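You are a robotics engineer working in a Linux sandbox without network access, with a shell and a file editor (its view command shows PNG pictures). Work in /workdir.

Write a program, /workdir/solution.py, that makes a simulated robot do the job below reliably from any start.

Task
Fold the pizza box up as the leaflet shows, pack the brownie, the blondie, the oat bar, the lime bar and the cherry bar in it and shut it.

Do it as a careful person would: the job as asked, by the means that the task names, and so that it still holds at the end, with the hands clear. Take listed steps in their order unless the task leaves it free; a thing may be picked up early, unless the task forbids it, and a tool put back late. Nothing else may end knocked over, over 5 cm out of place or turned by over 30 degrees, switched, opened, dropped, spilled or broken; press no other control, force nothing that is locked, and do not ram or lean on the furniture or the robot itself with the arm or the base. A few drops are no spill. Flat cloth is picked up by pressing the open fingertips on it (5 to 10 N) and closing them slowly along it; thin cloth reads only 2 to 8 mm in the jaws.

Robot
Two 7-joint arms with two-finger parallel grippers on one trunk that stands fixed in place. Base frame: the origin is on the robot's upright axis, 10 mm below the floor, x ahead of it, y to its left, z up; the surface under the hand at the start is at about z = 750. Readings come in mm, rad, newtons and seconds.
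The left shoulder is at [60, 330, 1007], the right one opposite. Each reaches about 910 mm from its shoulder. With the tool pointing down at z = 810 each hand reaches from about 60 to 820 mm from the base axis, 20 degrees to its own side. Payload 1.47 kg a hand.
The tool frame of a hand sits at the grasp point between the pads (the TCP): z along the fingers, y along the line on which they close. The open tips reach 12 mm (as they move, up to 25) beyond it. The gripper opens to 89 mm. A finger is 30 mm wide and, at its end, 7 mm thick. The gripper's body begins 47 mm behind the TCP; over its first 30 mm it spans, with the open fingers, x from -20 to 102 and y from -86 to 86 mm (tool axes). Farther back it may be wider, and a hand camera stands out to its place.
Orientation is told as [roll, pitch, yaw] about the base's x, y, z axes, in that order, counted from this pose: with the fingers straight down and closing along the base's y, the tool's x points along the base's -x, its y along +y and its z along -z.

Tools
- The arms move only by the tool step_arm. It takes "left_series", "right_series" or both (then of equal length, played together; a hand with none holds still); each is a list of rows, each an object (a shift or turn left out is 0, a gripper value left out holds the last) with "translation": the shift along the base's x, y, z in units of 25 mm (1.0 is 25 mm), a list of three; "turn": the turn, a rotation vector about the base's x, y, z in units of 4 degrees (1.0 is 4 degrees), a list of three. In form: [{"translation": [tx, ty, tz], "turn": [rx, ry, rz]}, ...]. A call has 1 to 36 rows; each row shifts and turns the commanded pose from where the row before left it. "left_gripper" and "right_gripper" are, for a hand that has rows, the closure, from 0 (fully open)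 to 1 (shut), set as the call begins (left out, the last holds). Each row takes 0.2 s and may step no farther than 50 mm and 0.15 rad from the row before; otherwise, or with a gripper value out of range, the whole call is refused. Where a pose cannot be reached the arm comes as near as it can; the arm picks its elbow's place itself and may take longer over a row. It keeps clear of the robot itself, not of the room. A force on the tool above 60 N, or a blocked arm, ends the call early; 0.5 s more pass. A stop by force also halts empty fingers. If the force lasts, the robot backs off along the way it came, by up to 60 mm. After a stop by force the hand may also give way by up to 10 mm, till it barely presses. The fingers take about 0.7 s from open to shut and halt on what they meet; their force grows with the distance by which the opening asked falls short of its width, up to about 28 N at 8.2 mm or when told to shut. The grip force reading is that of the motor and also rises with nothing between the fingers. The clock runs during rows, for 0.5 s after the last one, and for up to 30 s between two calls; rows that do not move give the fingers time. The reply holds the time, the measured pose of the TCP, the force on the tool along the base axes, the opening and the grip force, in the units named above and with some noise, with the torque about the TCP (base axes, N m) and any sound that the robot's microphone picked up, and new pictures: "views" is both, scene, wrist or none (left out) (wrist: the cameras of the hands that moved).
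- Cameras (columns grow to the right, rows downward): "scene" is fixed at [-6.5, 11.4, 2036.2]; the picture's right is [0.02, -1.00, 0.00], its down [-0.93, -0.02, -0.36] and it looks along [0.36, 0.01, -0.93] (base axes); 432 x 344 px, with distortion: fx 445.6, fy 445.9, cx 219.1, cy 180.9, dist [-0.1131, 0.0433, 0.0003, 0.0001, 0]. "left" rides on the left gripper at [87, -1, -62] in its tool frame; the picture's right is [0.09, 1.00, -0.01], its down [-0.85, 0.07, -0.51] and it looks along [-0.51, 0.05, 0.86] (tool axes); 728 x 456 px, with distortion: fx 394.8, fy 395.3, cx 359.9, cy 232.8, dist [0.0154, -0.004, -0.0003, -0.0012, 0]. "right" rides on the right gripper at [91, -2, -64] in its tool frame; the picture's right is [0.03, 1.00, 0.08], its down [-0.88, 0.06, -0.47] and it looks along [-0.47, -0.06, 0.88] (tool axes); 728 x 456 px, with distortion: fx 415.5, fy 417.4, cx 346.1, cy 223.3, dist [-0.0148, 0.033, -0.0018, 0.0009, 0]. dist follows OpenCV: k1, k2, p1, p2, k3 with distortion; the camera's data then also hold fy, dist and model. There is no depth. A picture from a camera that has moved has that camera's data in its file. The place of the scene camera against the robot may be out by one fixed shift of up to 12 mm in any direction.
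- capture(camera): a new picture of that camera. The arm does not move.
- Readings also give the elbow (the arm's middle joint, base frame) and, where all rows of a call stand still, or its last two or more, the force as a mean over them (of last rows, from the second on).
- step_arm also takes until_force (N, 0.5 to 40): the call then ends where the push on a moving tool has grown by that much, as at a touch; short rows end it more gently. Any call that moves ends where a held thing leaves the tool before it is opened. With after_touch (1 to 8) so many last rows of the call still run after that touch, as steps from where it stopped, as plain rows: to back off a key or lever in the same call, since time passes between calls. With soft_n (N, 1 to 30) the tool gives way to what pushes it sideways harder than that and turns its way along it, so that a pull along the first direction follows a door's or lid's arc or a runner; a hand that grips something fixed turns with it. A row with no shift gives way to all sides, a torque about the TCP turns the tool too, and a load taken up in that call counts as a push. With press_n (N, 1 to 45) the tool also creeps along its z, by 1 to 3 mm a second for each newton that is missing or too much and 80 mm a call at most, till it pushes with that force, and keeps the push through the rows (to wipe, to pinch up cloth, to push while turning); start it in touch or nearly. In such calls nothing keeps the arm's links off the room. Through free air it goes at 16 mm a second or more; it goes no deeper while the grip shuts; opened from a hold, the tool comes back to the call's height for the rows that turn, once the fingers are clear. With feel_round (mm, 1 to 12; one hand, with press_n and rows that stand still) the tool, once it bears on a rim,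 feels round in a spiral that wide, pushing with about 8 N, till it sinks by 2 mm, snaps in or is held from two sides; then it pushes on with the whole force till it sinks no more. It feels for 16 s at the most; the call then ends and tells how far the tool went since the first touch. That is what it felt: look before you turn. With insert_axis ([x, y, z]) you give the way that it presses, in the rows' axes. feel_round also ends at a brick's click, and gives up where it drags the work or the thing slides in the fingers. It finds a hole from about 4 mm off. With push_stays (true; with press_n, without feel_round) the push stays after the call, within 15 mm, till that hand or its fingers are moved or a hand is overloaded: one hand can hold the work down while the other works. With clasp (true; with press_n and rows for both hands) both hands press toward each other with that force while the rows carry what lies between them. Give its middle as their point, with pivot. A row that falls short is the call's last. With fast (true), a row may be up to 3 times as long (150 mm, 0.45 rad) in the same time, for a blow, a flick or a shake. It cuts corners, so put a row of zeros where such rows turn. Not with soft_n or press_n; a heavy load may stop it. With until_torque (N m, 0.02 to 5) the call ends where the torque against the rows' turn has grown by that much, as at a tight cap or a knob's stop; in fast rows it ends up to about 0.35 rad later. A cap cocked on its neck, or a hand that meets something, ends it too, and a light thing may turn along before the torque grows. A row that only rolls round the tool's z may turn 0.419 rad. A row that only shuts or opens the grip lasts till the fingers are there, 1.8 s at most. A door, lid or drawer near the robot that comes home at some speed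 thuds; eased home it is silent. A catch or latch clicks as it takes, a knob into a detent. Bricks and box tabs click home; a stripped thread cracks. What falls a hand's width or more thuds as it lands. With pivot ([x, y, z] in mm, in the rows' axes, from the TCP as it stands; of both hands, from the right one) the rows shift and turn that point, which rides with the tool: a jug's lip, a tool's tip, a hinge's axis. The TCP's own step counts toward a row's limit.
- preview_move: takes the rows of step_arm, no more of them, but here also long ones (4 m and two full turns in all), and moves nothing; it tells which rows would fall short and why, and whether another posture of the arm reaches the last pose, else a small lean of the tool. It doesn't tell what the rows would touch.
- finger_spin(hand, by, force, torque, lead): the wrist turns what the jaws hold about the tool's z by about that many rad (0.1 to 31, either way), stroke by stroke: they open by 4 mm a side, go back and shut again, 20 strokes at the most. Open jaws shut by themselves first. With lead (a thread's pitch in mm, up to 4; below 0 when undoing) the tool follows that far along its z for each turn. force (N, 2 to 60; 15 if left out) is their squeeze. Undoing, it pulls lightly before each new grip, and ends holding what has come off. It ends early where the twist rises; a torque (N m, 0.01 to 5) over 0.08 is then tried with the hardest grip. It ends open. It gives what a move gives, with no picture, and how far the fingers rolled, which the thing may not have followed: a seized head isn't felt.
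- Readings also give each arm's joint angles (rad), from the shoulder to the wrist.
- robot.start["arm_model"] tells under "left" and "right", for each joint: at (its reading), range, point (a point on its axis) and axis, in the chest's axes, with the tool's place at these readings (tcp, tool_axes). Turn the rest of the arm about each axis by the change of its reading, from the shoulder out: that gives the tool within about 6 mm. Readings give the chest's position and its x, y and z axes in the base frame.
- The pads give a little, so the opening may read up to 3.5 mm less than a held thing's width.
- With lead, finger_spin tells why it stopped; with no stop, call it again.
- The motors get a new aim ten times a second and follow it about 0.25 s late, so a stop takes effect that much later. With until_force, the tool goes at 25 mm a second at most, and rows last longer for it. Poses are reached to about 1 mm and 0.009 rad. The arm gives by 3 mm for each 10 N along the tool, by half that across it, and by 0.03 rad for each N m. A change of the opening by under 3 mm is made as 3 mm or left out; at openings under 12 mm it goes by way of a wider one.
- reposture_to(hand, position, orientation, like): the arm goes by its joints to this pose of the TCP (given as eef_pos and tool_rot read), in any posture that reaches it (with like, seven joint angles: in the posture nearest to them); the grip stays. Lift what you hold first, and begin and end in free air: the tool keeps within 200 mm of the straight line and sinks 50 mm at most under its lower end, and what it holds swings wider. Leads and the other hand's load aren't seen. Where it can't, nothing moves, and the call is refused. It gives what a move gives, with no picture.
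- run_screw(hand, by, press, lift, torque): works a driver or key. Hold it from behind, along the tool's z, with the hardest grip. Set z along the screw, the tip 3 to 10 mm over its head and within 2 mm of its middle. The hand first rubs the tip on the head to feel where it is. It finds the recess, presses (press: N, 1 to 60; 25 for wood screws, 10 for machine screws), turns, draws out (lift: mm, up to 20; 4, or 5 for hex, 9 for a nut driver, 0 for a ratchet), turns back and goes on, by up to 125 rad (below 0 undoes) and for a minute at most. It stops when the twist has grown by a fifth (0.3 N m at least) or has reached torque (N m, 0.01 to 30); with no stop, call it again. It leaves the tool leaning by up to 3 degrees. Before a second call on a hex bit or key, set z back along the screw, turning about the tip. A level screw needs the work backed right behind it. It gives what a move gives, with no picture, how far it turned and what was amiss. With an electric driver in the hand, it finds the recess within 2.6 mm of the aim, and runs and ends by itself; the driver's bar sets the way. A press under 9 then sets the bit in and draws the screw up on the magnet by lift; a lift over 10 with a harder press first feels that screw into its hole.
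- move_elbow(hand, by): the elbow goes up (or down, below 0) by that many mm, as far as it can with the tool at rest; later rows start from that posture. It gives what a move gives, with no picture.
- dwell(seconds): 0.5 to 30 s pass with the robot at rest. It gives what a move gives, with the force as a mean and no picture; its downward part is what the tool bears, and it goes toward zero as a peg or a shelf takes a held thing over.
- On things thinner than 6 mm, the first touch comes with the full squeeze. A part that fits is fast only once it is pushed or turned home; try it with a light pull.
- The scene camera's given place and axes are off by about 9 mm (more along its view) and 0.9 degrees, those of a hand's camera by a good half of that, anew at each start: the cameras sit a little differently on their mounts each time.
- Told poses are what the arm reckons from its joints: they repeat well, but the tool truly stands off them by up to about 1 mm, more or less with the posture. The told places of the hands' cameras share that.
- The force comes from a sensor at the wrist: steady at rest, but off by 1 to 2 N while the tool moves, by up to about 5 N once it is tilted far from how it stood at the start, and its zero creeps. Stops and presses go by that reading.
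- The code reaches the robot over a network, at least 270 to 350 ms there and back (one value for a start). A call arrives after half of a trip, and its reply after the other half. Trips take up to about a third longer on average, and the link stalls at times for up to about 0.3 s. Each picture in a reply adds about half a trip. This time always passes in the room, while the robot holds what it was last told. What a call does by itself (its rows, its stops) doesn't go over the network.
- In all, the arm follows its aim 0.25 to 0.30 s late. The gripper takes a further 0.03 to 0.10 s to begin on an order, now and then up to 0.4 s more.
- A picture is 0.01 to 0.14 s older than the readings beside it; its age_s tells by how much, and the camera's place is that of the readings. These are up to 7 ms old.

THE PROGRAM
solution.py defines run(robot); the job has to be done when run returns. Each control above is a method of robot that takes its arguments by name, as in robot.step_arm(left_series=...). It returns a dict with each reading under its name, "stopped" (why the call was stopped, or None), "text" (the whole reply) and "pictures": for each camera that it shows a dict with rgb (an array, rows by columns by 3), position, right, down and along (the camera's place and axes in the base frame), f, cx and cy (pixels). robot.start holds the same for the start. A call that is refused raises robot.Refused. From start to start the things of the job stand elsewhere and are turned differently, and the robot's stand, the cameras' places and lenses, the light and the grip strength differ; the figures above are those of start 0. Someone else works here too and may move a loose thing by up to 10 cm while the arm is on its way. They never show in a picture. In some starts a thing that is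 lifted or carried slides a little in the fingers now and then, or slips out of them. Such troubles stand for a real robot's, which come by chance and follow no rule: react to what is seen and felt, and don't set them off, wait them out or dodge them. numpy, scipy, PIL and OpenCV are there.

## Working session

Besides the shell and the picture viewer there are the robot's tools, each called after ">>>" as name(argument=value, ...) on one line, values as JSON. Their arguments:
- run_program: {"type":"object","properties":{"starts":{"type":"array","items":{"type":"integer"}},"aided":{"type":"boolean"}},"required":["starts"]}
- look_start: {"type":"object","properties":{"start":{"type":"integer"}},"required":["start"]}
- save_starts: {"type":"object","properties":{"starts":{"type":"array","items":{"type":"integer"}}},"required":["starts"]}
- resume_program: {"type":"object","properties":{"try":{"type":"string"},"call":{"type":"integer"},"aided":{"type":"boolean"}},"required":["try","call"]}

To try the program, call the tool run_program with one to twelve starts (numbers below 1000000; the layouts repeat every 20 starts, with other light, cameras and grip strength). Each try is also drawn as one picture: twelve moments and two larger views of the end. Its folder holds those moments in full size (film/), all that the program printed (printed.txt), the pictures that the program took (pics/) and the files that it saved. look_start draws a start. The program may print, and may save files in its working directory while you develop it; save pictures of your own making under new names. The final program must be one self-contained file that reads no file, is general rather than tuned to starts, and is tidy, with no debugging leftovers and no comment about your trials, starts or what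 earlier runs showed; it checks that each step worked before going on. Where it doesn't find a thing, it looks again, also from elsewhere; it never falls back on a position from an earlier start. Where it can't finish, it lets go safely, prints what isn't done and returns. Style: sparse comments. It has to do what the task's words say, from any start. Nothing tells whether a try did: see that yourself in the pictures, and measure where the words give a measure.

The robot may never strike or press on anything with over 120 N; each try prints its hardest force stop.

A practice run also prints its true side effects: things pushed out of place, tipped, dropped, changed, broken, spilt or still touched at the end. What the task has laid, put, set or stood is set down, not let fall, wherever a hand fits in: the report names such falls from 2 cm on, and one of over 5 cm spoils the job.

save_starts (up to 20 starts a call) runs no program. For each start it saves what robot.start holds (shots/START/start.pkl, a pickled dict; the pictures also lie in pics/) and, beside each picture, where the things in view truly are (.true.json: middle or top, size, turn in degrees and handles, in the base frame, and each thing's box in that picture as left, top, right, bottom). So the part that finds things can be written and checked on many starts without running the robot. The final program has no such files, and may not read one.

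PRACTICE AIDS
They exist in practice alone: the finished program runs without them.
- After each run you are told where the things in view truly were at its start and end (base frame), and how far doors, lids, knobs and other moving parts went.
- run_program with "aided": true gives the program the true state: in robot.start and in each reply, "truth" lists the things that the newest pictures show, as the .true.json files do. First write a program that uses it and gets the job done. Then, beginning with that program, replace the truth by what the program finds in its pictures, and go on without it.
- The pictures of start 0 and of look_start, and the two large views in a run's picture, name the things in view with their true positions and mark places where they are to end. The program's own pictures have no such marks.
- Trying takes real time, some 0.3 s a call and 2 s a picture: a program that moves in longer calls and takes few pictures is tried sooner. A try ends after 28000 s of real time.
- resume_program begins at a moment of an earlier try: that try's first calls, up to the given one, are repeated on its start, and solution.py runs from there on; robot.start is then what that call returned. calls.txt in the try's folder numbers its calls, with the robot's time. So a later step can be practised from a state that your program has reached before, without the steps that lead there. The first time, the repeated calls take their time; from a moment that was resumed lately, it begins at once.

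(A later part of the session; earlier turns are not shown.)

```bash
cd /workdir && cat dev/see.py dev/bars.py dev/spot.py
```

```text
CELL = 4.0
AS_GIVEN, MOUNT_SPREAD = np.zeros(8), [10, 10, 10, 1, 1, 1, 1, 1]
TABLE = np.stack(np.meshgrid(np.arange(100, 950, CELL), np.arange(-800, 800, CELL), indexing='ij'), -1)
LAID_OPEN = list(product(range(0, 55, 3), (0, 8)))
STATES = {
    'front': (('front', 'top', 'inner'), [(0, 0, 0), *product((0, 15, 30, 45), (3, 40), (20, 65)), (90, 75, 105), (90, 90, 90)]),
    **{f'{at} side': ((f'{at} side', f'{at} front ear', f'{at} back ear'), [*product(range(0, 81, 10), [0], [0]), (93, -43, -43)])
       for at in ('near', 'far')},
    'back': (('back', 'lid'), LAID_OPEN),
    'lid': (('back', 'lid'), [*LAID_OPEN, *product((42, 56, 72, 88), range(16, 95, 6))])}


def from_above(views, z, measure):
    """The mean over the views of measure(colours), taken on the table's cells at height z."""
    points, total, count = lifted(TABLE, z), 0.0, 0
    for view in views:
        seen = view.shows(points)
        total, count = total + measure(sample(view.rgb, view.project(points))) * seen, count + seen
    return np.float32(total / np.maximum(count, 1))


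def slopes(image, blur):
    return np.array(np.gradient(cv2.GaussianBlur(image, (0, 0), blur))) * 2.5 * blur


def stamp(polygons, frame, size=231):
    """Polygons of a frame, drawn about its origin in cells of the table."""
    image = np.zeros((size, size), np.float32)
    for polygon in polygons:
        cells = np.asarray(polygon)[:, :2] @ frame.axes[:2, :2].T / CELL + size // 2
        cv2.fillPoly(image, [np.int32(cells[:, ::-1] * 8)], 1.0, shift=3)
    return image


def search(views, z, feature, polygons, mirror=1, blur=1.5, allowed=True):
    """The frame in which the polygons' joint outline lies best on steps of the feature."""
    field = from_above(views, z, lambda rgb: np.tanh(slopes(feature(rgb), 1.0)))
    options = []
    for yaw in np.arange(-90, 90, 2.0):
        kernel = slopes(stamp(polygons, Frame(0, 0, 0, yaw, mirror)), blur)
        score = allowed * sum(cv2.filter2D(f, -1, k, borderType=cv2.BORDER_CONSTANT) for f, k in zip(field, kernel))
        options.append((score.max(), *TABLE.reshape(-1, 2)[score.argmax()], z, yaw))
    return Frame(*max(options)[1:], mirror)


def box_polygons(folds):
    return [lifted(panel[3], CARD) @ spin.T + shift for spin, shift, panel in zip(*folded(*folds.items()), PANELS.values())]


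def guess_box(views, z, mirror, folds, allowed=True):
    polygons = box_polygons(folds)
    frame = search(views, z + np.median(np.vstack(polygons)[:, 2]), lambda rgb: 6 * tint(rgb), polygons, mirror, 2.5, allowed)
    frame.origin[2] = z
    return frame


def fit_box(views, frame, folds, free=(), reach=12.0, mounts=None, level=False, fixed=False):
    """Fits the box's place and its free fold angles to the views; also the cameras' mounts and the table's level, if
    asked. Returns the frame, the folds and the outlines, with the points marked that lie on an edge."""
    cameras, angles = sorted(mounts or ()), slice(4, 4 + len(free))

    def unpack(x):
        for camera, mount in zip(cameras, x[angles.stop:].reshape(-1, len(AS_GIVEN))):
            mounts[camera] = mount
        for view in views if mounts else ():
            view.correct(mounts[view.camera])
        return Frame(*x[:4], frame.mirror), {**folds, **dict(zip(free, x[angles]))}

    def residuals(x, scale):
        state = unpack(x)
        misses = np.concatenate([o.misses(*state)[o.sharp] for o in outlines])
        return np.r_[misses / np.hypot(misses, scale), (x - prior) / spread]

    prior = np.r_[frame.origin, frame.yaw, [folds.get(name, 0) for name in free], np.tile(AS_GIVEN, len(cameras))]
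    spread = np.r_[100, 100, 40 if level else 0.01, 40, [25] * len(free), MOUNT_SPREAD * len(cameras)]
    if fixed:
        spread[:4] = 0.01
    x = np.concatenate([prior[:angles.stop]] + [mounts[camera] for camera in cameras])
    for span in (reach, reach, reach * 0.6, reach * 0.3, 2.0):
        state = unpack(x)
        outlines = [Outline(view, *state) for view in views]
        for outline in outlines:
            outline.measure(*state, span)
        x = least_squares(residuals, x, args=(span * 0.5,), method='lm', ftol=1e-4).x
        x[angles] = np.clip(x[angles], np.maximum(prior[angles] - 15, 0), prior[angles] + 15)
    state = unpack(x)
    for outline in outlines:
        outline.matched = outline.sharp & (np.abs(outline.misses(*state)) < 2)
    return *state, outlines


def agreement(outlines):
    return sum(o.matched.sum() for o in outlines) / (sum(len(o.matched) for o in outlines) + 10)


def likeliest(views, frame, folds, name):
    """The folds, with that state of the named panel which the views bear out best."""
    def merit(option):
        state = {**folds, **option}
        return (sum(Outline(view, frame, state).evidence(frame, state) for view in views)
                - sum(abs(angle - folds[name]) for name, angle in option.items()) / 40)

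    names, states = STATES.get(name, ([name], product(range(0, 111, 10))))
    return {**folds, **max([{}] + [dict(zip(names, state)) for state in states], key=merit)}


def track_box(views, frame, folds, names, doubt=0.0):
    """Fits the box and the named folds near frame, or farther off if it fits badly. Returns the agreement too."""
    def refit(box, state, reach=12.0):
        for _ in range(2 if names else 1):
            for name in names:
                state = likeliest(views, box, state, name)
            box, state, outlines = fit_box(views, box, state, free, reach)
        return box, state, agreement(outlines)

    free = sorted({*names, *(('back', 'lid') if {'back', 'lid'} & {*names} else ())})
    near = refit(frame, folds)
    if apart(near[0], frame) > 8:
        unmoved = refit(frame, folds, 3.0)
        near = unmoved if unmoved[2] > near[2] - 0.03 - doubt else near
    if near[2] > 0.62:
        return near
    guess = guess_box(views, frame.origin[2], frame.mirror, folds, np.linalg.norm(TABLE - frame.origin[:2], axis=-1) < 170)
    far = refit(fit_box(views, guess, folds, reach=25)[0], folds)
    return far if far[2] > max(0.5, near[2] + 0.08 + doubt) else near


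def contrast_across(views, start, end, across):
    """The step in brightness that most of a line shows; plain card has next to none."""
    points = np.linspace(start, end, 12)[:, None] + np.linspace(-1, 1, 25)[:, None] * across
    steps = [np.ptp(light(sample(view.rgb, view.project(points))), axis=1) * view.shows(points).all(1) for view in views]
    return np.percentile(np.max(steps, 0), 30)


SLAB_HEIGHT, BAR_HEIGHT = 12.0, 22.0
SQUARE = vec((1, -1), (1, 1), (-1, 1), (-1, -1)) / 2


class Block:
    """An upright cuboid: a bar, or the top of the slab."""

    def __init__(self, x, y, z, yaw, size):
        self.frame, self.size = Frame(x, y, z, yaw), vec(*size)
        self.place, self.quality = self.frame.origin, 0.0

    def footprint(self, margin=0.0):
        return self.frame.world(lifted(SQUARE * (self.size[:2] + 2 * margin), 0))[:, :2]

    def distance(self, points):
        return np.max(np.abs(self.frame.local(lifted(points[..., :2], 0))[..., :2]) - self.size[:2] / 2, -1)

    def silhouette(self, view):
        """Points of the visible outline, as fractions of the size, and the outward normals in the picture."""
        corners = np.vstack([lifted(SQUARE, 0), lifted(SQUARE, 1)])
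        uv = view.project(self.frame.world(corners * self.size))
        hull = cv2.convexHull(np.float32(uv), returnPoints=False)[:, 0]
        points, normals = [np.zeros((0, 3))], [np.zeros((0, 2))]
        for a, b in zip(hull, np.roll(hull, -1)):
            count = int(min(np.linalg.norm(uv[b] - uv[a]) / view.scale(self.place) / 4, 60))
            points.append(np.linspace(corners[a], corners[b], count + 2)[1:-1])
            normals.append(np.tile(unit((uv[b] - uv[a])[::-1] * (1, -1)), (count, 1)))
        points, normals = np.vstack(points), np.vstack(normals)
        seen = view.shows(self.frame.world(points * self.size))
        return points[seen], normals[seen]


def fit_block(views, images, make, prior, spread, reach, contrast):
    """Fits the numbers from which make builds a block to the edges in the images."""

    def misses(x):
        block = make(*x)
        return np.concatenate([np.sum((view.project(block.frame.world(points * block.size)) - found) * normals, 1)
                               for view, points, normals, found, _ in marks])

    def residuals(x, scale):
        m = misses(x)
        return np.r_[weight * m / np.hypot(m, scale), (x - prior) / spread]

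    x = prior = vec(*prior)
    for span in (reach, reach * 0.7, reach * 0.4, 2.5):
        block, marks = make(*x), []
        for view, image in zip(views, images):
            points, normals = block.silhouette(view)
            at = block.frame.world(points * block.size)
            marks.append((view, points, normals, *edges(image, view.project(at), normals, np.maximum(3, span * view.scale(at)))))
        weight = np.clip(np.concatenate([m[4] for m in marks]) / contrast - 0.3, 0, 1)
        x = least_squares(residuals, x, args=(span * 0.5,), method='lm', ftol=1e-3).x
    block = make(*x)
    tolerance = np.concatenate([np.full(len(m[1]), max(1.0, 1.3 * m[0].scale(block.place))) for m in marks])
    block.quality = np.sum(weight * (np.abs(misses(x)) < tolerance)) / (len(weight) + 8)
    return block


def fit_bar(views, place):
    def make(x, y, yaw, width, height):
        return Block(x, y, place[2], yaw, (width, width, height))

    images = [cake(view.rgb) for view in views]
    fits = [fit_block(views, images, make, (*place[:2], yaw, 43.5, BAR_HEIGHT), (40, 40, 90, 2.5, 2.5), 10, 15) for yaw in (0, 30, 60)]
    return max(fits, key=lambda bar: bar.quality)


def bar_spots(views, slab, allowed, count):
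    """The places that look most like a bar from above: warmer or darker than the slab or the table under them."""
    def excess(measure):
        field = from_above(views, slab.place[2] + BAR_HEIGHT / 2, measure)
        return field - np.where(on_slab, np.percentile(field[on_slab], 25), np.median(field[allowed & (field != 0)]))

    on_slab = slab.distance(TABLE) < -10
    cakes = np.float32(np.clip(np.maximum(5 * excess(hue), excess(lambda rgb: -light(rgb))), 0, 1))
    soft = cv2.blur(cakes, (3, 3))
    ring = [np.roll(soft, (round(9 * cosd(a)), round(9 * sind(a))), (0, 1)) for a in range(0, 360, 20)]
    score = (cv2.blur(cakes, (11, 11)) - np.percentile(ring, (30, 75), axis=0).mean(0)) * allowed
    spots = []
    while len(spots) < count and score.max() > 0.08:
        spots.append(TABLE.reshape(-1, 2)[score.argmax()])
        score[np.linalg.norm(TABLE - spots[-1], axis=-1) < 38] = 0
    return spots


def bar_in_tray(view, box, known):
    """The bar, other than the known ones, that a view from above shows in the box: four edges round a hue unlike the card's."""
    def colours(points):
        return cv2.GaussianBlur(np.log(sample(view.rgb, view.project(points)) + 4), (0, 0), 0.8)

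    grid = np.stack(np.mgrid[-110.0:111, -110.0:111], -1)
    cells = grid[46:-46, 46:-40]
    places = box.world(lifted(cells, CARD))
    vacant = np.all([bar.distance(places) > 15 for bar in known], 0)
    card, options = np.median(colours(box.world(lifted(rim(SQUARE * 150, 5)[0][None], CARD)))[0], 0), []
    for yaw in range(-45, 45, 5):
        spin = turn([0, 0, yaw])[:2, :2]
        tops = box.world(lifted(grid @ spin.T, CARD + BAR_HEIGHT))
        image = colours(tops)
        score = cv2.blur(np.tanh(np.std(image - card, -1) / 0.07) * view.shows(tops), (41, 41))
        for axis, (along, across) in enumerate((((33, 1), (5, 1)), ((1, 33), (1, 5)))):
            step = np.linalg.norm(cv2.blur(np.gradient(image, axis=axis), along), axis=-1)
            step += cv2.dilate(step, np.ones(across))
            step /= step + 0.1
            score *= (np.roll(step, 22, axis) * np.roll(step, -22, axis)) ** 0.25
        score = sample(score, (cells @ spin + 110)[..., ::-1]) * vacant
        options.append((score.max(), *places.reshape(-1, 3)[score.argmax()], box.yaw + box.mirror * yaw))
    return Block(*max(options)[1:], (46, 46, BAR_HEIGHT)) if max(options)[0] > 0.48 else None


def find_slab(views, box):
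    def make(x, y, yaw, length, width):
        return Block(x, y, z, yaw, (width, length, 0))

    z = box.origin[2] + SLAB_HEIGHT
    rough = search(views, z, lambda rgb: 5 * light(rgb), [SQUARE * (74, 420)], blur=1.0,
                   allowed=TABLE[..., 0] > box.origin[0])
    return fit_block(views, [light(view.rgb) for view in views], make, (*rough.origin[:2], rough.yaw, 420, 74),
                     (30, 30, 10, 30, 3), 30, 0.1)


def strongest_line(field, nearest, farthest):
    """A frame on the line across the table along which the field is highest."""
    along = vec(0, 1, 0) * np.arange(-550, 450, 10.0)[:, None]
    lines = [Frame(x, 0, 0, yaw) for x in np.arange(nearest, farthest, CELL) for yaw in np.arange(-16, 16.1, 0.5)]
    cells = (np.array([line.world(along)[:, :2] for line in lines]) - TABLE[0, 0]) / CELL
    return lines[np.argmax(np.nanmean(sample(field, cells[..., ::-1]), 1))]


def near_edge(views, box):
    field = from_above(views, box.origin[2], lambda rgb: np.tanh(np.hypot(slopes(4 * light(rgb), 1.0)[0],
                                                                         slopes(8 * tint(rgb), 1.0)[0])))
    field[covered(box, {}, 12)] = np.nan
    return strongest_line(field, 175, max(200, box.origin[0] - 40))


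def leaflet_foot(views, slab):
    field = from_above(views, slab.place[2] - SLAB_HEIGHT, lambda rgb: np.tanh(slopes(4 * light(rgb), 1.0)[0]))
    return strongest_line(field * (slab.frame.local(lifted(TABLE, 0))[..., 0] > 0), slab.place[0], slab.place[0] + 200)


def covered(box, folds, margin):
    """The table's cells under the box."""
    image = np.zeros(TABLE.shape[:2], np.uint8)
    for polygon in box_polygons(folds):
        cv2.fillPoly(image, [np.int32((box.world(polygon)[:, :2] - TABLE[0, 0])[:, ::-1] / CELL + 0.5)], 1)
    return cv2.distanceTransform(1 - image, cv2.DIST_L2, 5) * CELL <= margin


def clutter(views, box, slab, edge):
    busy = from_above(views, box.origin[2], lambda rgb: np.hypot(*slopes(light(rgb), 0.7)) > 0.16) > 0.45
    busy &= ~covered(box, {}, 16) & (edge.local(lifted(TABLE, 0))[..., 0] > 20) & (slab.distance(TABLE) > 25)
    busy = cv2.morphologyEx(np.uint8(busy), cv2.MORPH_CLOSE, np.ones((9, 9)))
    return np.float32(busy + 4 * (slab.distance(TABLE) < 2))


def work_place(box, edge, busy, shoulders):
    """The nearest frame in which the box leaves the hands room and lies in easy reach of both."""
    room = [rectangle(-150, 150, -160, 310), rectangle(-178, 178, -25, 25), rectangle(-165, 165, 215, 295),
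            rectangle(-95, 95, -240, 400), rectangle(-55, 55, -345, 490)]
    options = []
    for yaw in np.r_[np.arange(-16, 17, 2.0), box.yaw]:
        frame = Frame(0, 0, 0, yaw, box.mirror)

        def at(x, y):
            return TABLE + frame.world((x, y, 0))[:2]

        cost = 0.5 * cv2.filter2D(busy, -1, stamp(room, frame, 261), borderType=cv2.BORDER_CONSTANT)
        for x, y in ((-115, -130), (-100, 330)):
            cost += np.maximum(0, -edge.local(lifted(at(x, y), 0))[..., 0]) ** 2 / 10
        for shoulder, x, y in ((0, 0, 185), (0, -145, 240), (0, 135, -100), (1, 155, 0), (1, 145, 275)):
            cost += np.maximum(0, np.linalg.norm(at(x, y) - shoulders[shoulder], axis=-1) - 630) ** 2 / 200
        cost += np.maximum(0, 320 - np.linalg.norm(at(0, 380) - shoulders[1], axis=-1)) ** 2 / 200
        cost += np.maximum(0, np.abs(at(0, 550)[..., 1]) - 505) ** 2 / 350
        cost += ((TABLE[..., 0] - 440) / 50) ** 2 + (yaw / 8) ** 2 + np.linalg.norm(TABLE - box.origin[:2], axis=-1) / 60
        options.append((cost.min(), *TABLE.reshape(-1, 2)[cost.argmin()], box.origin[2], yaw))
    return Frame(*min(options)[1:], box.mirror)
```

>>> run_program(starts=[100,101,102,103,104,105,106,107], aided=false)

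```text
start 100: the program ran to its end; ended at 1148 s after 538 calls; force stops 0; side effects: none; picture: runs/113_start100/film.png
truly, at the start (base frame, mm): pizza box middle [399.0, 26.0, 751.0], turned 6.0 degrees; brownie middle [606.0, -131.0, 773.0], turned 163.0 degrees; pizza box inside top [399.0, 28.0, 753.0], turned 6.0 degrees; blondie middle [589.0, -47.0, 774.0], turned 0.0 degrees; oat bar middle [603.0, 47.0, 773.0], turned 12.0 degrees; lime bar middle [606.0, -191.0, 773.0], turned 77.0 degrees; cherry bar middle [594.0, -268.0, 773.0], turned -38.0 degrees; pizza box right back ear middle [497.0, 153.0, 751.0], turned to 0.0 degrees (shut 90.0, open 0.0); pizza box back wall middle [387.0, 141.0, 751.0], turned to -0.0 degrees (shut 90.0, open 0.0); pizza box right side middle [509.0, 38.0, 751.0], turned to 0.0 degrees (shut 90.0, open 0.0); pizza box right lid wing middle [475.0, 265.0, 751.0], turned to 0.0 degrees (shut 90.0, open 0.0); pizza box inner wall middle [417.0, -143.0, 751.0], turned to 0.0 degrees (shut 90.0, open 0.0); pizza box lid middle [375.0, 251.0, 751.0], turned to 0.0 degrees (shut 90.0, open 0.0); pizza box wall top middle [415.0, -116.0, 751.0], turned to -0.0 degrees (shut 90.0, open 0.0); pizza box left back ear middle [277.0, 129.0, 751.0], turned to 0.0 degrees (shut 90.0, open 0.0); pizza box front wall middle [412.0, -89.0, 751.0], turned to -0.0 degrees (shut 90.0, open 0.0)
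truly, at the end (base frame, mm): pizza box inside top [377.0, 11.0, 753.0], turned -14.0 degrees; pizza box wall top middle [356.0, -76.0, 799.0], turned to 94.1 degrees (shut 90.0, open 0.0); pizza box front wall middle [355.0, -80.0, 775.0], turned to 89.4 degrees (shut 90.0, open 0.0); pizza box inner wall middle [356.0, -73.0, 775.0], turned to 85.0 degrees (shut 90.0, open 0.0); pizza box lid flap middle [358.0, -68.0, 773.0], turned to 85.0 degrees (shut 90.0, open 0.0); pizza box lid middle [379.0, 16.0, 796.0], turned to 94.6 degrees (shut 90.0, open 0.0); pizza box left lid wing middle [301.0, 33.0, 777.0], turned to 99.3 degrees (shut 90.0, open 0.0); pizza box right lid wing middle [455.0, -5.0, 777.0], turned to 99.3 degrees (shut 90.0, open 0.0); pizza box left side middle [294.0, 30.0, 775.0], turned to 91.5 degrees (shut 90.0, open 0.0); pizza box right side middle [460.0, -11.0, 775.0], turned to 91.5 degrees (shut 90.0, open 0.0); pizza box back wall middle [399.0, 99.0, 775.0], turned to 87.5 degrees (shut 90.0, open 0.0); marble slab middle [603.0, -119.0, 756.0], turned -91.0 degrees; pulp strainer middle [365.0, -404.0, 762.0], turned -53.0 degrees; box leaflet middle [794.0, 91.0, 882.0], turned -88.0 degrees
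truly, parts that move: pizza box right back ear turns from 90 (shut) to 0 (open) degrees: 0 at the start, -78.9 to 172 on the way, 89.8 at the end; pizza box back wall turns from 90 (shut) to 0 (open) degrees: -0 at the start, -0.2 to 90.7 on the way, 87.5 at the end; pizza box right side turns from 90 (shut) to 0 (open) degrees: 0 at the start, 0 to 162 on the way, 91.5 at the end; pizza box right lid wing turns from 90 (shut) to 0 (open) degrees: 0 at the start, 0 to 171.8 on the way, 99.3 at the end; pizza box inner wall turns from 90 (shut) to 0 (open) degrees: 0 at the start, 0 to 107.3 on the way, 85 at the end; pizza box lid turns from 90 (shut) to 0 (open) degrees: 0 at the start, -0.2 to 94.6 on the way, 94.6 at the end; pizza box wall top turns from 90 (shut) to 0 (open) degrees: -0 at the start, -0 to 95 on the way, 94.1 at the end; pizza box left back ear turns from 90 (shut) to 0 (open) degrees: 0 at the start, -78.9 to 171.9 on the way, 89.9 at the end
The box is folded, packed and shut.

start 101: the program ran to its end; ended at 1253 s after 579 calls; force stops 1, the hardest at 62 N; side effects: none; picture: runs/113_start101/film.png
truly, at the start (base frame, mm): pizza box middle [460.0, -171.0, 744.0], turned 29.0 degrees; brownie middle [628.0, -67.0, 766.0], turned 58.0 degrees; pizza box inside top [459.0, -169.0, 745.0], turned 29.0 degrees; blondie middle [602.0, 72.0, 765.0], turned 26.0 degrees; oat bar middle [655.0, -141.0, 765.0], turned 152.0 degrees; lime bar middle [612.0, 2.0, 766.0], turned 169.0 degrees; cherry bar middle [575.0, 146.0, 766.0], turned 109.0 degrees; pizza box left side middle [362.0, -224.0, 744.0], turned to 0.0 degrees (shut 90.0, open 0.0); pizza box back wall middle [404.0, -69.0, 744.0], turned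 to -0.0 degrees (shut 90.0, open 0.0); pizza box front wall middle [515.0, -272.0, 744.0], turned to -0.0 degrees (shut 90.0, open 0.0); pizza box left back ear middle [307.0, -123.0, 744.0], turned to 0.0 degrees (shut 90.0, open 0.0); pizza box right side middle [557.0, -118.0, 744.0], turned to 0.0 degrees (shut 90.0, open 0.0); pizza box left front ear middle [419.0, -327.0, 744.0], turned to -0.0 degrees (shut 90.0, open 0.0); pizza box wall top middle [528.0, -296.0, 744.0], turned to -0.0 degrees (shut 90.0, open 0.0); pizza box right lid wing middle [438.0, 79.0, 744.0], turned to 0.0 degrees (shut 90.0, open 0.0); pizza box right back ear middle [501.0, -17.0, 744.0], turned to 0.0 degrees (shut 90.0, open 0.0)
truly, at the end (base frame, mm): pizza box inside top [372.0, -111.0, 745.0], turned 2.0 degrees; pizza box wall top middle [376.0, -201.0, 792.0], turned to 93.8 degrees (shut 90.0, open 0.0); pizza box front wall middle [376.0, -204.0, 768.0], turned to 89.4 degrees (shut 90.0, open 0.0); pizza box inner wall middle [376.0, -197.0, 768.0], turned to 85.3 degrees (shut 90.0, open 0.0); pizza box lid flap middle [376.0, -193.0, 766.0], turned to 85.2 degrees (shut 90.0, open 0.0); pizza box lid middle [372.0, -106.0, 789.0], turned to 94.5 degrees (shut 90.0, open 0.0); pizza box right lid wing middle [451.0, -105.0, 770.0], turned to 100.1 degrees (shut 90.0, open 0.0); pizza box left lid wing middle [294.0, -111.0, 770.0], turned to 100.1 degrees (shut 90.0, open 0.0); pizza box right side middle [458.0, -109.0, 768.0], turned to 91.5 degrees (shut 90.0, open 0.0); pizza box left side middle [287.0, -116.0, 768.0], turned to 91.6 degrees (shut 90.0, open 0.0); pizza box back wall middle [369.0, -20.0, 768.0], turned to 87.7 degrees (shut 90.0, open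 0.0); pulp strainer middle [399.0, -541.0, 755.0], turned -63.0 degrees; marble slab middle [614.0, 9.0, 749.0], turned -76.0 degrees
truly, parts that move: pizza box left side turns from 90 (shut) to 0 (open) degrees: 0 at the start, 0 to 161.7 on the way, 91.6 at the end; pizza box back wall turns from 90 (shut) to 0 (open) degrees: -0 at the start, -0.2 to 90.7 on the way, 87.7 at the end; pizza box front wall turns from 90 (shut) to 0 (open) degrees: -0 at the start, -0 to 91.3 on the way, 89.4 at the end; pizza box left back ear turns from 90 (shut) to 0 (open) degrees: 0 at the start, -78.9 to 169.4 on the way, 92.3 at the end; pizza box right side turns from 90 (shut) to 0 (open) degrees: 0 at the start, 0 to 161.5 on the way, 91.5 at the end; pizza box left front ear turns from 90 (shut) to 0 (open) degrees: -0 at the start, -78.9 to 168.1 on the way, 89.6 at the end; pizza box wall top turns from 90 (shut) to 0 (open) degrees: -0 at the start, -0 to 97.3 on the way, 93.8 at the end; pizza box right lid wing turns from 90 (shut) to 0 (open) degrees: 0 at the start, 0 to 172 on the way, 100.1 at the end
fold the sides up: stopped in row 5 (right hand): the force on the tool passed its limit at 62 N (the readings are from after the stop); the commanded pose is now the measured one
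The box is folded, packed and shut.

start 102: the program ran to its end; ended at 1262 s after 567 calls; force stops 0; side effects: none; picture: runs/113_start102/film.png
truly, at the start (base frame, mm): pizza box middle [475.0, -145.0, 736.0], turned 31.0 degrees; brownie middle [728.0, -174.0, 758.0], turned -18.0 degrees; pizza box inside top [474.0, -143.0, 738.0], turned 31.0 degrees; blondie middle [680.0, 171.0, 758.0], turned 122.0 degrees; oat bar middle [710.0, -12.0, 758.0], turned 71.0 degrees; lime bar middle [698.0, 76.0, 758.0], turned -48.0 degrees; cherry bar middle [717.0, -85.0, 758.0], turned 27.0 degrees; pizza box front wall middle [535.0, -244.0, 736.0], turned to -0.0 degrees (shut 90.0, open 0.0); pizza box right lid wing middle [442.0, 104.0, 736.0], turned to 0.0 degrees (shut 90.0, open 0.0); pizza box wall top middle [549.0, -267.0, 736.0], turned to -0.0 degrees (shut 90.0, open 0.0); pizza box inner wall middle [563.0, -290.0, 736.0], turned to -0.0 degrees (shut 90.0, open 0.0); pizza box left front ear middle [441.0, -302.0, 736.0], turned to -0.0 degrees (shut 90.0, open 0.0); pizza box right front ear middle [630.0, -188.0, 736.0], turned to -0.0 degrees (shut 90.0, open 0.0); pizza box left side middle [380.0, -202.0, 736.0], turned to 0.0 degrees (shut 90.0, open 0.0); pizza box lid middle [357.0, 49.0, 736.0], turned to 0.0 degrees (shut 90.0, open 0.0); pizza box lid flap middle [302.0, 139.0, 736.0], turned to 0.0 degrees (shut 90.0, open 0.0)
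truly, at the end (base frame, mm): pizza box middle [439.0, -31.0, 736.0], turned 9.0 degrees; pizza box inside top [438.0, -29.0, 738.0], turned 9.0 degrees; pizza box wall top middle [453.0, -118.0, 784.0], turned to 94.1 degrees (shut 90.0, open 0.0); pizza box front wall middle [454.0, -121.0, 761.0], turned to 89.4 degrees (shut 90.0, open 0.0); pizza box inner wall middle [452.0, -114.0, 760.0], turned to 85.1 degrees (shut 90.0, open 0.0); pizza box lid flap middle [452.0, -110.0, 758.0], turned to 85.0 degrees (shut 90.0, open 0.0); pizza box lid middle [437.0, -24.0, 781.0], turned to 94.6 degrees (shut 90.0, open 0.0); pizza box right lid wing middle [516.0, -14.0, 763.0], turned to 99.8 degrees (shut 90.0, open 0.0); pizza box right side middle [523.0, -17.0, 761.0], turned to 91.3 degrees (shut 90.0, open 0.0); pizza box left lid wing middle [360.0, -39.0, 763.0], turned to 99.6 degrees (shut 90.0, open 0.0); pizza box left side middle [353.0, -45.0, 761.0], turned to 90.5 degrees (shut 90.0, open 0.0); pizza box back wall middle [424.0, 61.0, 761.0], turned to 87.5 degrees (shut 90.0, open 0.0); marble slab middle [708.0, -5.0, 741.0], turned -80.0 degrees; pulp strainer middle [508.0, -554.0, 748.0], turned -118.0 degrees
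truly, parts that move: pizza box front wall turns from 90 (shut) to 0 (open) degrees: -0 at the start, -0 to 91.3 on the way, 89.4 at the end; pizza box right lid wing turns from 90 (shut) to 0 (open) degrees: 0 at the start, 0 to 172 on the way, 99.8 at the end; pizza box wall top turns from 90 (shut) to 0 (open) degrees: -0 at the start, -0 to 95 on the way, 94.1 at the end; pizza box inner wall turns from 90 (shut) to 0 (open) degrees: -0 at the start, -0 to 108.2 on the way, 85.1 at the end; pizza box left front ear turns from 90 (shut) to 0 (open) degrees: -0 at the start, -78.9 to 172 on the way, 89.6 at the end; pizza box right front ear turns from 90 (shut) to 0 (open) degrees: -0 at the start, -78.9 to 171 on the way, 89.6 at the end; pizza box left side turns from 90 (shut) to 0 (open) degrees: 0 at the start, -0.1 to 161.3 on the way, 90.5 at the end; pizza box lid turns from 90 (shut) to 0 (open) degrees: 0 at the start, -0.3 to 94.6 on the way, 94.6 at the end
pack bar 4: the bar is no longer where it was seen
The box is folded, packed and shut.

start 103: the program ran to its end; ended at 1226 s after 565 calls; force stops 0; side effects: none; picture: runs/113_start103/film.png
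truly, at the start (base frame, mm): pizza box middle [453.0, 86.0, 738.0], turned -15.0 degrees; brownie middle [616.0, -50.0, 759.0], turned -84.0 degrees; pizza box inside top [454.0, 88.0, 740.0], turned -15.0 degrees; blondie middle [644.0, 83.0, 760.0], turned -101.0 degrees; oat bar middle [624.0, 21.0, 761.0], turned -117.0 degrees; lime bar middle [598.0, -127.0, 760.0], turned 127.0 degrees; cherry bar middle [664.0, 147.0, 760.0], turned 91.0 degrees; pizza box inner wall middle [409.0, -78.0, 738.0], turned to 0.0 degrees (shut 90.0, open 0.0); pizza box wall top middle [416.0, -52.0, 738.0], turned to -0.0 degrees (shut 90.0, open 0.0); pizza box front wall middle [423.0, -26.0, 738.0], turned to -0.0 degrees (shut 90.0, open 0.0); pizza box right front ear middle [530.0, -56.0, 738.0], turned to -0.0 degrees (shut 90.0, open 0.0); pizza box left back ear middle [376.0, 226.0, 738.0], turned to 0.0 degrees (shut 90.0, open 0.0); pizza box back wall middle [483.0, 198.0, 738.0], turned to -0.0 degrees (shut 90.0, open 0.0); pizza box left side middle [346.0, 115.0, 738.0], turned to 0.0 degrees (shut 90.0, open 0.0); pizza box left lid wing middle [415.0, 334.0, 738.0], turned to 0.0 degrees (shut 90.0, open 0.0); pizza box lid middle [511.0, 305.0, 738.0], turned to 0.0 degrees (shut 90.0, open 0.0)
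truly, at the end (base frame, mm): pizza box middle [400.0, 48.0, 738.0], turned 2.0 degrees; pizza box inside top [400.0, 50.0, 740.0], turned 2.0 degrees; pizza box wall top middle [404.0, -40.0, 786.0], turned to 94.0 degrees (shut 90.0, open 0.0); pizza box front wall middle [404.0, -44.0, 762.0], turned to 89.4 degrees (shut 90.0, open 0.0); pizza box inner wall middle [404.0, -36.0, 762.0], turned to 85.1 degrees (shut 90.0, open 0.0); pizza box lid flap middle [403.0, -32.0, 760.0], turned to 85.0 degrees (shut 90.0, open 0.0); pizza box lid middle [400.0, 55.0, 783.0], turned to 94.6 degrees (shut 90.0, open 0.0); pizza box left lid wing middle [321.0, 49.0, 764.0], turned to 99.9 degrees (shut 90.0, open 0.0); pizza box right lid wing middle [479.0, 56.0, 764.0], turned to 99.7 degrees (shut 90.0, open 0.0); pizza box left side middle [314.0, 45.0, 762.0], turned to 90.8 degrees (shut 90.0, open 0.0); pizza box right side middle [486.0, 52.0, 762.0], turned to 91.4 degrees (shut 90.0, open 0.0); pizza box back wall middle [396.0, 141.0, 762.0], turned to 87.6 degrees (shut 90.0, open 0.0); marble slab middle [629.0, 20.0, 743.0], turned -103.0 degrees; pulp strainer middle [319.0, -378.0, 750.0], turned -73.0 degrees; box leaflet middle [803.0, -79.0, 869.0], turned -97.0 degrees
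truly, parts that move: pizza box inner wall turns from 90 (shut) to 0 (open) degrees: 0 at the start, 0 to 106.9 on the way, 85.1 at the end; pizza box wall top turns from 90 (shut) to 0 (open) degrees: -0 at the start, -0 to 96.6 on the way, 94 at the end; pizza box front wall turns from 90 (shut) to 0 (open) degrees: -0 at the start, -0 to 91.3 on the way, 89.4 at the end; pizza box right front ear turns from 90 (shut) to 0 (open) degrees: -0 at the start, -78.9 to 167.9 on the way, 89.6 at the end; pizza box left back ear turns from 90 (shut) to 0 (open) degrees: 0 at the start, -78.9 to 172 on the way, 90.2 at the end; pizza box back wall turns from 90 (shut) to 0 (open) degrees: -0 at the start, -0.2 to 90.7 on the way, 87.6 at the end; pizza box left side turns from 90 (shut) to 0 (open) degrees: 0 at the start, 0 to 161.1 on the way, 90.8 at the end; pizza box left lid wing turns from 90 (shut) to 0 (open) degrees: 0 at the start, 0 to 172 on the way, 99.9 at the end
The box is folded, packed and shut.

start 104: the program ran to its end; ended at 1612 s after 697 calls; force stops 0; side effects: none; picture: runs/113_start104/film.png
truly, at the start (base frame, mm): pizza box middle [467.0, -139.0, 741.0], turned 6.0 degrees; brownie middle [702.0, 136.0, 762.0], turned -11.0 degrees; pizza box inside top [467.0, -137.0, 742.0], turned 6.0 degrees; blondie middle [706.0, -161.0, 762.0], turned -38.0 degrees; oat bar middle [693.0, -96.0, 762.0], turned 16.0 degrees; lime bar middle [695.0, -16.0, 762.0], turned 156.0 degrees; cherry bar middle [703.0, 58.0, 762.0], turned 120.0 degrees; pizza box left front ear middle [370.0, -267.0, 741.0], turned to -0.0 degrees (shut 90.0, open 0.0); pizza box front wall middle [480.0, -254.0, 741.0], turned to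 -0.0 degrees (shut 90.0, open 0.0); pizza box left side middle [357.0, -150.0, 741.0], turned to 0.0 degrees (shut 90.0, open 0.0); pizza box wall top middle [482.0, -281.0, 741.0], turned to -0.0 degrees (shut 90.0, open 0.0); pizza box inner wall middle [485.0, -308.0, 741.0], turned to 0.0 degrees (shut 90.0, open 0.0); pizza box left lid wing middle [343.0, 79.0, 741.0], turned to 0.0 degrees (shut 90.0, open 0.0); pizza box lid middle [443.0, 86.0, 741.0], turned to 0.0 degrees (shut 90.0, open 0.0); pizza box lid flap middle [432.0, 192.0, 741.0], turned to 0.0 degrees (shut 90.0, open 0.0); pizza box right front ear middle [590.0, -244.0, 741.0], turned to -0.0 degrees (shut 90.0, open 0.0)
truly, at the end (base frame, mm): pizza box middle [420.0, -6.0, 741.0], turned 3.0 degrees; brownie middle [388.0, -2.0, 754.0], turned 2.0 degrees; pizza box inside top [420.0, -4.0, 742.0], turned 3.0 degrees; blondie middle [390.0, -56.0, 754.0], turned -178.0 degrees; oat bar middle [450.0, -1.0, 754.0], turned -178.0 degrees; lime bar middle [417.0, 52.0, 754.0], turned -87.0 degrees; cherry bar middle [453.0, -52.0, 754.0], turned 92.0 degrees; pizza box lid flap middle [407.0, 252.0, 883.0], turned to 53.2 degrees (shut 90.0, open 0.0); pizza box left lid wing middle [332.0, 180.0, 818.0], turned to 100.1 degrees (shut 90.0, open 0.0); pizza box right lid wing middle [489.0, 187.0, 818.0], turned to 100.1 degrees (shut 90.0, open 0.0); pizza box lid middle [410.0, 194.0, 802.0], turned to 45.3 degrees (shut 90.0, open 0.0); pizza box wall top middle [424.0, -95.0, 789.0], turned to 93.2 degrees (shut 90.0, open 0.0); pizza box left back ear middle [356.0, 75.0, 764.0], turned to 98.6 degrees (shut 90.0, open 0.0); pizza box front wall middle [424.0, -98.0, 765.0], turned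 to 89.4 degrees (shut 90.0, open 0.0); pizza box right back ear middle [475.0, 83.0, 764.0], turned to 93.8 degrees (shut 90.0, open 0.0); pizza box inner wall middle [424.0, -91.0, 765.0], turned to 85.9 degrees (shut 90.0, open 0.0)
truly, parts that move: pizza box left front ear turns from 90 (shut) to 0 (open) degrees: -0 at the start, -78.9 to 172 on the way, 89.8 at the end; pizza box front wall turns from 90 (shut) to 0 (open) degrees: -0 at the start, -0 to 91.3 on the way, 89.4 at the end; pizza box left side turns from 90 (shut) to 0 (open) degrees: 0 at the start, 0 to 161.4 on the way, 91.1 at the end; pizza box wall top turns from 90 (shut) to 0 (open) degrees: -0 at the start, -0 to 95.1 on the way, 93.2 at the end; pizza box inner wall turns from 90 (shut) to 0 (open) degrees: 0 at the start, 0 to 108.8 on the way, 85.9 at the end; pizza box left lid wing turns from 90 (shut) to 0 (open) degrees: 0 at the start, 0 to 172 on the way, 100.1 at the end; pizza box lid turns from 90 (shut) to 0 (open) degrees: 0 at the start, 0 to 45.7 on the way, 45.3 at the end; pizza box lid flap turns from 90 (shut) to 0 (open) degrees: 0 at the start, 0 to 96 on the way, 53.2 at the end
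pack bar 4: stopped in row 5 (left hand): the held thing left the tool; the commanded pose is now the measured one
shut the lid: the finger missed the hinge of the lid
shut the lid: the finger missed the hinge of the lid
shut the lid: the finger missed the hinge of the lid
shut the lid: the finger missed the hinge of the lid
shut the lid: the finger missed the hinge of the lid
Not done: shut the lid

start 105: the program ran to its end; ended at 1249 s after 553 calls; force stops 0; side effects: none; picture: runs/113_start105/film.png
truly, at the start (base frame, mm): pizza box middle [408.0, -58.0, 739.0], turned 2.0 degrees; brownie middle [610.0, 66.0, 762.0], turned 61.0 degrees; pizza box inside top [408.0, -56.0, 741.0], turned 2.0 degrees; blondie middle [625.0, 136.0, 761.0], turned -109.0 degrees; oat bar middle [617.0, -12.0, 762.0], turned 44.0 degrees; lime bar middle [610.0, -92.0, 761.0], turned -44.0 degrees; cherry bar middle [609.0, -167.0, 761.0], turned 113.0 degrees; pizza box inner wall middle [413.0, -228.0, 739.0], turned to 0.0 degrees (shut 90.0, open 0.0); pizza box wall top middle [412.0, -201.0, 739.0], turned to -0.0 degrees (shut 90.0, open 0.0); pizza box front wall middle [411.0, -173.0, 739.0], turned to -0.0 degrees (shut 90.0, open 0.0); pizza box lid middle [402.0, 169.0, 739.0], turned to 0.0 degrees (shut 90.0, open 0.0); pizza box right lid wing middle [503.0, 174.0, 739.0], turned to 0.0 degrees (shut 90.0, open 0.0); pizza box left front ear middle [301.0, -178.0, 739.0], turned to -0.0 degrees (shut 90.0, open 0.0); pizza box lid flap middle [399.0, 274.0, 739.0], turned to 0.0 degrees (shut 90.0, open 0.0); pizza box right front ear middle [522.0, -172.0, 739.0], turned to -0.0 degrees (shut 90.0, open 0.0); pizza box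 back wall middle [405.0, 58.0, 739.0], turned to -0.0 degrees (shut 90.0, open 0.0)
truly, at the end (base frame, mm): pizza box inside top [393.0, -43.0, 741.0], turned 1.0 degrees; pizza box wall top middle [395.0, -133.0, 787.0], turned to 94.5 degrees (shut 90.0, open 0.0); pizza box front wall middle [395.0, -136.0, 763.0], turned to 89.4 degrees (shut 90.0, open 0.0); pizza box inner wall middle [395.0, -129.0, 763.0], turned to 84.7 degrees (shut 90.0, open 0.0); pizza box lid flap middle [395.0, -125.0, 761.0], turned to 84.9 degrees (shut 90.0, open 0.0); pizza box lid middle [393.0, -37.0, 784.0], turned to 94.6 degrees (shut 90.0, open 0.0); pizza box left lid wing middle [314.0, -41.0, 765.0], turned to 99.4 degrees (shut 90.0, open 0.0); pizza box right lid wing middle [472.0, -39.0, 765.0], turned to 99.5 degrees (shut 90.0, open 0.0); pizza box left side middle [307.0, -46.0, 763.0], turned to 90.9 degrees (shut 90.0, open 0.0); pizza box right side middle [479.0, -43.0, 763.0], turned to 91.5 degrees (shut 90.0, open 0.0); pizza box back wall middle [392.0, 48.0, 763.0], turned to 87.5 degrees (shut 90.0, open 0.0); marble slab middle [617.0, -17.0, 744.0], turned -91.0 degrees; box leaflet middle [803.0, -53.0, 870.0], turned -94.0 degrees
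truly, parts that move: pizza box inner wall turns from 90 (shut) to 0 (open) degrees: 0 at the start, 0 to 106.9 on the way, 84.7 at the end; pizza box wall top turns from 90 (shut) to 0 (open) degrees: -0 at the start, -0 to 95 on the way, 94.5 at the end; pizza box front wall turns from 90 (shut) to 0 (open) degrees: -0 at the start, -0 to 91.4 on the way, 89.4 at the end; pizza box lid turns from 90 (shut) to 0 (open) degrees: 0 at the start, -0.4 to 94.6 on the way, 94.6 at the end; pizza box right lid wing turns from 90 (shut) to 0 (open) degrees: 0 at the start, 0 to 172 on the way, 99.5 at the end; pizza box left front ear turns from 90 (shut) to 0 (open) degrees: -0 at the start, -77.4 to 172 on the way, 89.7 at the end; pizza box lid flap turns from 90 (shut) to 0 (open) degrees: 0 at the start, 0 to 93.8 on the way, 84.9 at the end; pizza box right front ear turns from 90 (shut) to 0 (open) degrees: -0 at the start, -78.9 to 170 on the way, 89.6 at the end
The box is folded, packed and shut.

start 106: the program ran to its end; ended at 1716 s after 727 calls; force stops 1, the hardest at 62 N; side effects: none; picture: runs/113_start106/film.png
truly, at the start (base frame, mm): pizza box middle [460.0, -27.0, 734.0], turned 0.0 degrees; brownie middle [668.0, -16.0, 755.0], turned -3.0 degrees; pizza box inside top [460.0, -25.0, 736.0], turned 0.0 degrees; blondie middle [692.0, -168.0, 755.0], turned 16.0 degrees; oat bar middle [666.0, 146.0, 755.0], turned 142.0 degrees; lime bar middle [681.0, 62.0, 756.0], turned 172.0 degrees; cherry bar middle [694.0, -77.0, 756.0], turned 20.0 degrees; pizza box right lid wing middle [563.0, 202.0, 734.0], turned to 0.0 degrees (shut 90.0, open 0.0); pizza box lid flap middle [463.0, 305.0, 734.0], turned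 to 0.0 degrees (shut 90.0, open 0.0); pizza box lid middle [462.0, 199.0, 734.0], turned to 0.0 degrees (shut 90.0, open 0.0); pizza box wall top middle [459.0, -170.0, 734.0], turned to -0.0 degrees (shut 90.0, open 0.0); pizza box front wall middle [459.0, -143.0, 734.0], turned to -0.0 degrees (shut 90.0, open 0.0); pizza box inner wall middle [459.0, -197.0, 734.0], turned to 0.0 degrees (shut 90.0, open 0.0); pizza box left front ear middle [349.0, -144.0, 734.0], turned to -0.0 degrees (shut 90.0, open 0.0); pizza box right back ear middle [572.0, 87.0, 734.0], turned to 0.0 degrees (shut 90.0, open 0.0); pizza box right front ear middle [570.0, -145.0, 734.0], turned to -0.0 degrees (shut 90.0, open 0.0)
truly, at the end (base frame, mm): pizza box middle [432.0, 31.0, 734.0], turned 3.0 degrees; brownie middle [424.0, 98.0, 746.0], turned -87.0 degrees; pizza box inside top [432.0, 32.0, 736.0], turned 3.0 degrees; blondie middle [463.0, 59.0, 747.0], turned 20.0 degrees; oat bar middle [397.0, 52.0, 747.0], turned 91.0 degrees; lime bar middle [400.0, 8.0, 747.0], turned 91.0 degrees; cherry bar middle [470.0, 14.0, 747.0], turned -160.0 degrees; pizza box lid flap middle [429.0, 86.0, 953.0], turned to -18.0 degrees (shut 90.0, open 0.0); pizza box lid middle [427.0, 119.0, 853.0], turned to 58.2 degrees (shut 90.0, open 0.0); pizza box right lid wing middle [507.0, 105.0, 849.0], turned to 98.1 degrees (shut 90.0, open 0.0); pizza box left lid wing middle [349.0, 96.0, 849.0], turned to 98.3 degrees (shut 90.0, open 0.0); pizza box wall top middle [437.0, -58.0, 782.0], turned to 93.6 degrees (shut 90.0, open 0.0); pizza box front wall middle [437.0, -61.0, 758.0], turned to 89.4 degrees (shut 90.0, open 0.0); pizza box inner wall middle [437.0, -54.0, 758.0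], turned to 85.6 degrees (shut 90.0, open 0.0); pizza box back wall middle [426.0, 137.0, 753.0], turned to 53.3 degrees (shut 90.0, open 0.0); pizza box right back ear middle [486.0, 123.0, 757.0], turned to 89.4 degrees (shut 90.0, open 0.0)
truly, parts that move: pizza box right lid wing turns from 90 (shut) to 0 (open) degrees: 0 at the start, 0 to 171.9 on the way, 98.1 at the end; pizza box lid flap turns from 90 (shut) to 0 (open) degrees: 0 at the start, -60 to 93.5 on the way, -18 at the end; pizza box lid turns from 90 (shut) to 0 (open) degrees: 0 at the start, -0.5 to 94 on the way, 58.2 at the end; pizza box wall top turns from 90 (shut) to 0 (open) degrees: -0 at the start, -0 to 95 on the way, 93.6 at the end; pizza box front wall turns from 90 (shut) to 0 (open) degrees: -0 at the start, -0 to 91.4 on the way, 89.4 at the end; pizza box inner wall turns from 90 (shut) to 0 (open) degrees: 0 at the start, 0 to 107.8 on the way, 85.6 at the end; pizza box left front ear turns from 90 (shut) to 0 (open) degrees: -0 at the start, -78.8 to 172 on the way, 89.6 at the end; pizza box right back ear turns from 90 (shut) to 0 (open) degrees: 0 at the start, -78.9 to 171.8 on the way, 89.4 at the end
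shut the lid: the lid is not flush with the walls
shut the lid: the lid is not flush with the walls
shut the lid: stopped in row 5 (left hand): the force on the tool passed its limit at 62 N (the readings are from after the stop); the commanded pose is now the measured one
shut the lid: the lid is not flush with the walls
shut the lid: the lid is not flush with the walls
Not done: shut the lid

start 107: the program ran to its end; ended at 1226 s after 535 calls; force stops 0; side effects: none; picture: runs/113_start107/film.png
truly, at the start (base frame, mm): pizza box middle [508.0, -131.0, 734.0], turned 8.0 degrees; brownie middle [712.0, -173.0, 757.0], turned -176.0 degrees; pizza box inside top [508.0, -130.0, 736.0], turned 8.0 degrees; blondie middle [716.0, -4.0, 756.0], turned -161.0 degrees; oat bar middle [740.0, 178.0, 757.0], turned -12.0 degrees; lime bar middle [731.0, 68.0, 757.0], turned -147.0 degrees; cherry bar middle [709.0, -84.0, 757.0], turned 53.0 degrees; pizza box lid middle [477.0, 93.0, 734.0], turned to 0.0 degrees (shut 90.0, open 0.0); pizza box lid flap middle [463.0, 198.0, 734.0], turned to 0.0 degrees (shut 90.0, open 0.0); pizza box left lid wing middle [377.0, 82.0, 734.0], turned to 0.0 degrees (shut 90.0, open 0.0); pizza box left front ear middle [415.0, -263.0, 734.0], turned to -0.0 degrees (shut 90.0, open 0.0); pizza box front wall middle [524.0, -246.0, 734.0], turned to -0.0 degrees (shut 90.0, open 0.0); pizza box wall top middle [528.0, -273.0, 734.0], turned to -0.0 degrees (shut 90.0, open 0.0); pizza box right lid wing middle [576.0, 110.0, 734.0], turned to 0.0 degrees (shut 90.0, open 0.0); pizza box inner wall middle [531.0, -300.0, 734.0], turned to 0.0 degrees (shut 90.0, open 0.0); pizza box back wall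 middle [492.0, -17.0, 734.0], turned to -0.0 degrees (shut 90.0, open 0.0)
truly, at the end (base frame, mm): pizza box inside top [477.0, -15.0, 736.0], turned 0.0 degrees; pizza box wall top middle [476.0, -105.0, 782.0], turned to 93.9 degrees (shut 90.0, open 0.0); pizza box front wall middle [476.0, -108.0, 759.0], turned to 89.4 degrees (shut 90.0, open 0.0); pizza box inner wall middle [476.0, -101.0, 758.0], turned to 85.2 degrees (shut 90.0, open 0.0); pizza box lid flap middle [476.0, -97.0, 756.0], turned to 85.1 degrees (shut 90.0, open 0.0); pizza box lid middle [477.0, -10.0, 779.0], turned to 94.6 degrees (shut 90.0, open 0.0); pizza box left lid wing middle [398.0, -12.0, 761.0], turned to 100.0 degrees (shut 90.0, open 0.0); pizza box right lid wing middle [556.0, -13.0, 761.0], turned to 100.1 degrees (shut 90.0, open 0.0); pizza box left side middle [391.0, -16.0, 759.0], turned to 91.1 degrees (shut 90.0, open 0.0); pizza box right side middle [563.0, -17.0, 759.0], turned to 91.5 degrees (shut 90.0, open 0.0); pizza box back wall middle [477.0, 76.0, 759.0], turned to 87.6 degrees (shut 90.0, open 0.0); marble slab middle [721.0, -5.0, 739.0], turned -96.0 degrees; pulp strainer middle [432.0, -494.0, 746.0], turned -128.0 degrees
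truly, parts that move: pizza box lid turns from 90 (shut) to 0 (open) degrees: 0 at the start, -0.1 to 94.6 on the way, 94.6 at the end; pizza box lid flap turns from 90 (shut) to 0 (open) degrees: 0 at the start, 0 to 95.6 on the way, 85.1 at the end; pizza box left lid wing turns from 90 (shut) to 0 (open) degrees: 0 at the start, -0.2 to 171.8 on the way, 100 at the end; pizza box left front ear turns from 90 (shut) to 0 (open) degrees: -0 at the start, -78.9 to 172 on the way, 89.6 at the end; pizza box front wall turns from 90 (shut) to 0 (open) degrees: -0 at the start, -0 to 91.3 on the way, 89.4 at the end; pizza box wall top turns from 90 (shut) to 0 (open) degrees: -0 at the start, -0 to 95.1 on the way, 93.9 at the end; pizza box right lid wing turns from 90 (shut) to 0 (open) degrees: 0 at the start, 0 to 172 on the way, 100.1 at the end; pizza box inner wall turns from 90 (shut) to 0 (open) degrees: 0 at the start, 0 to 109.2 on the way, 85.2 at the end
The box is folded, packed and shut.
```

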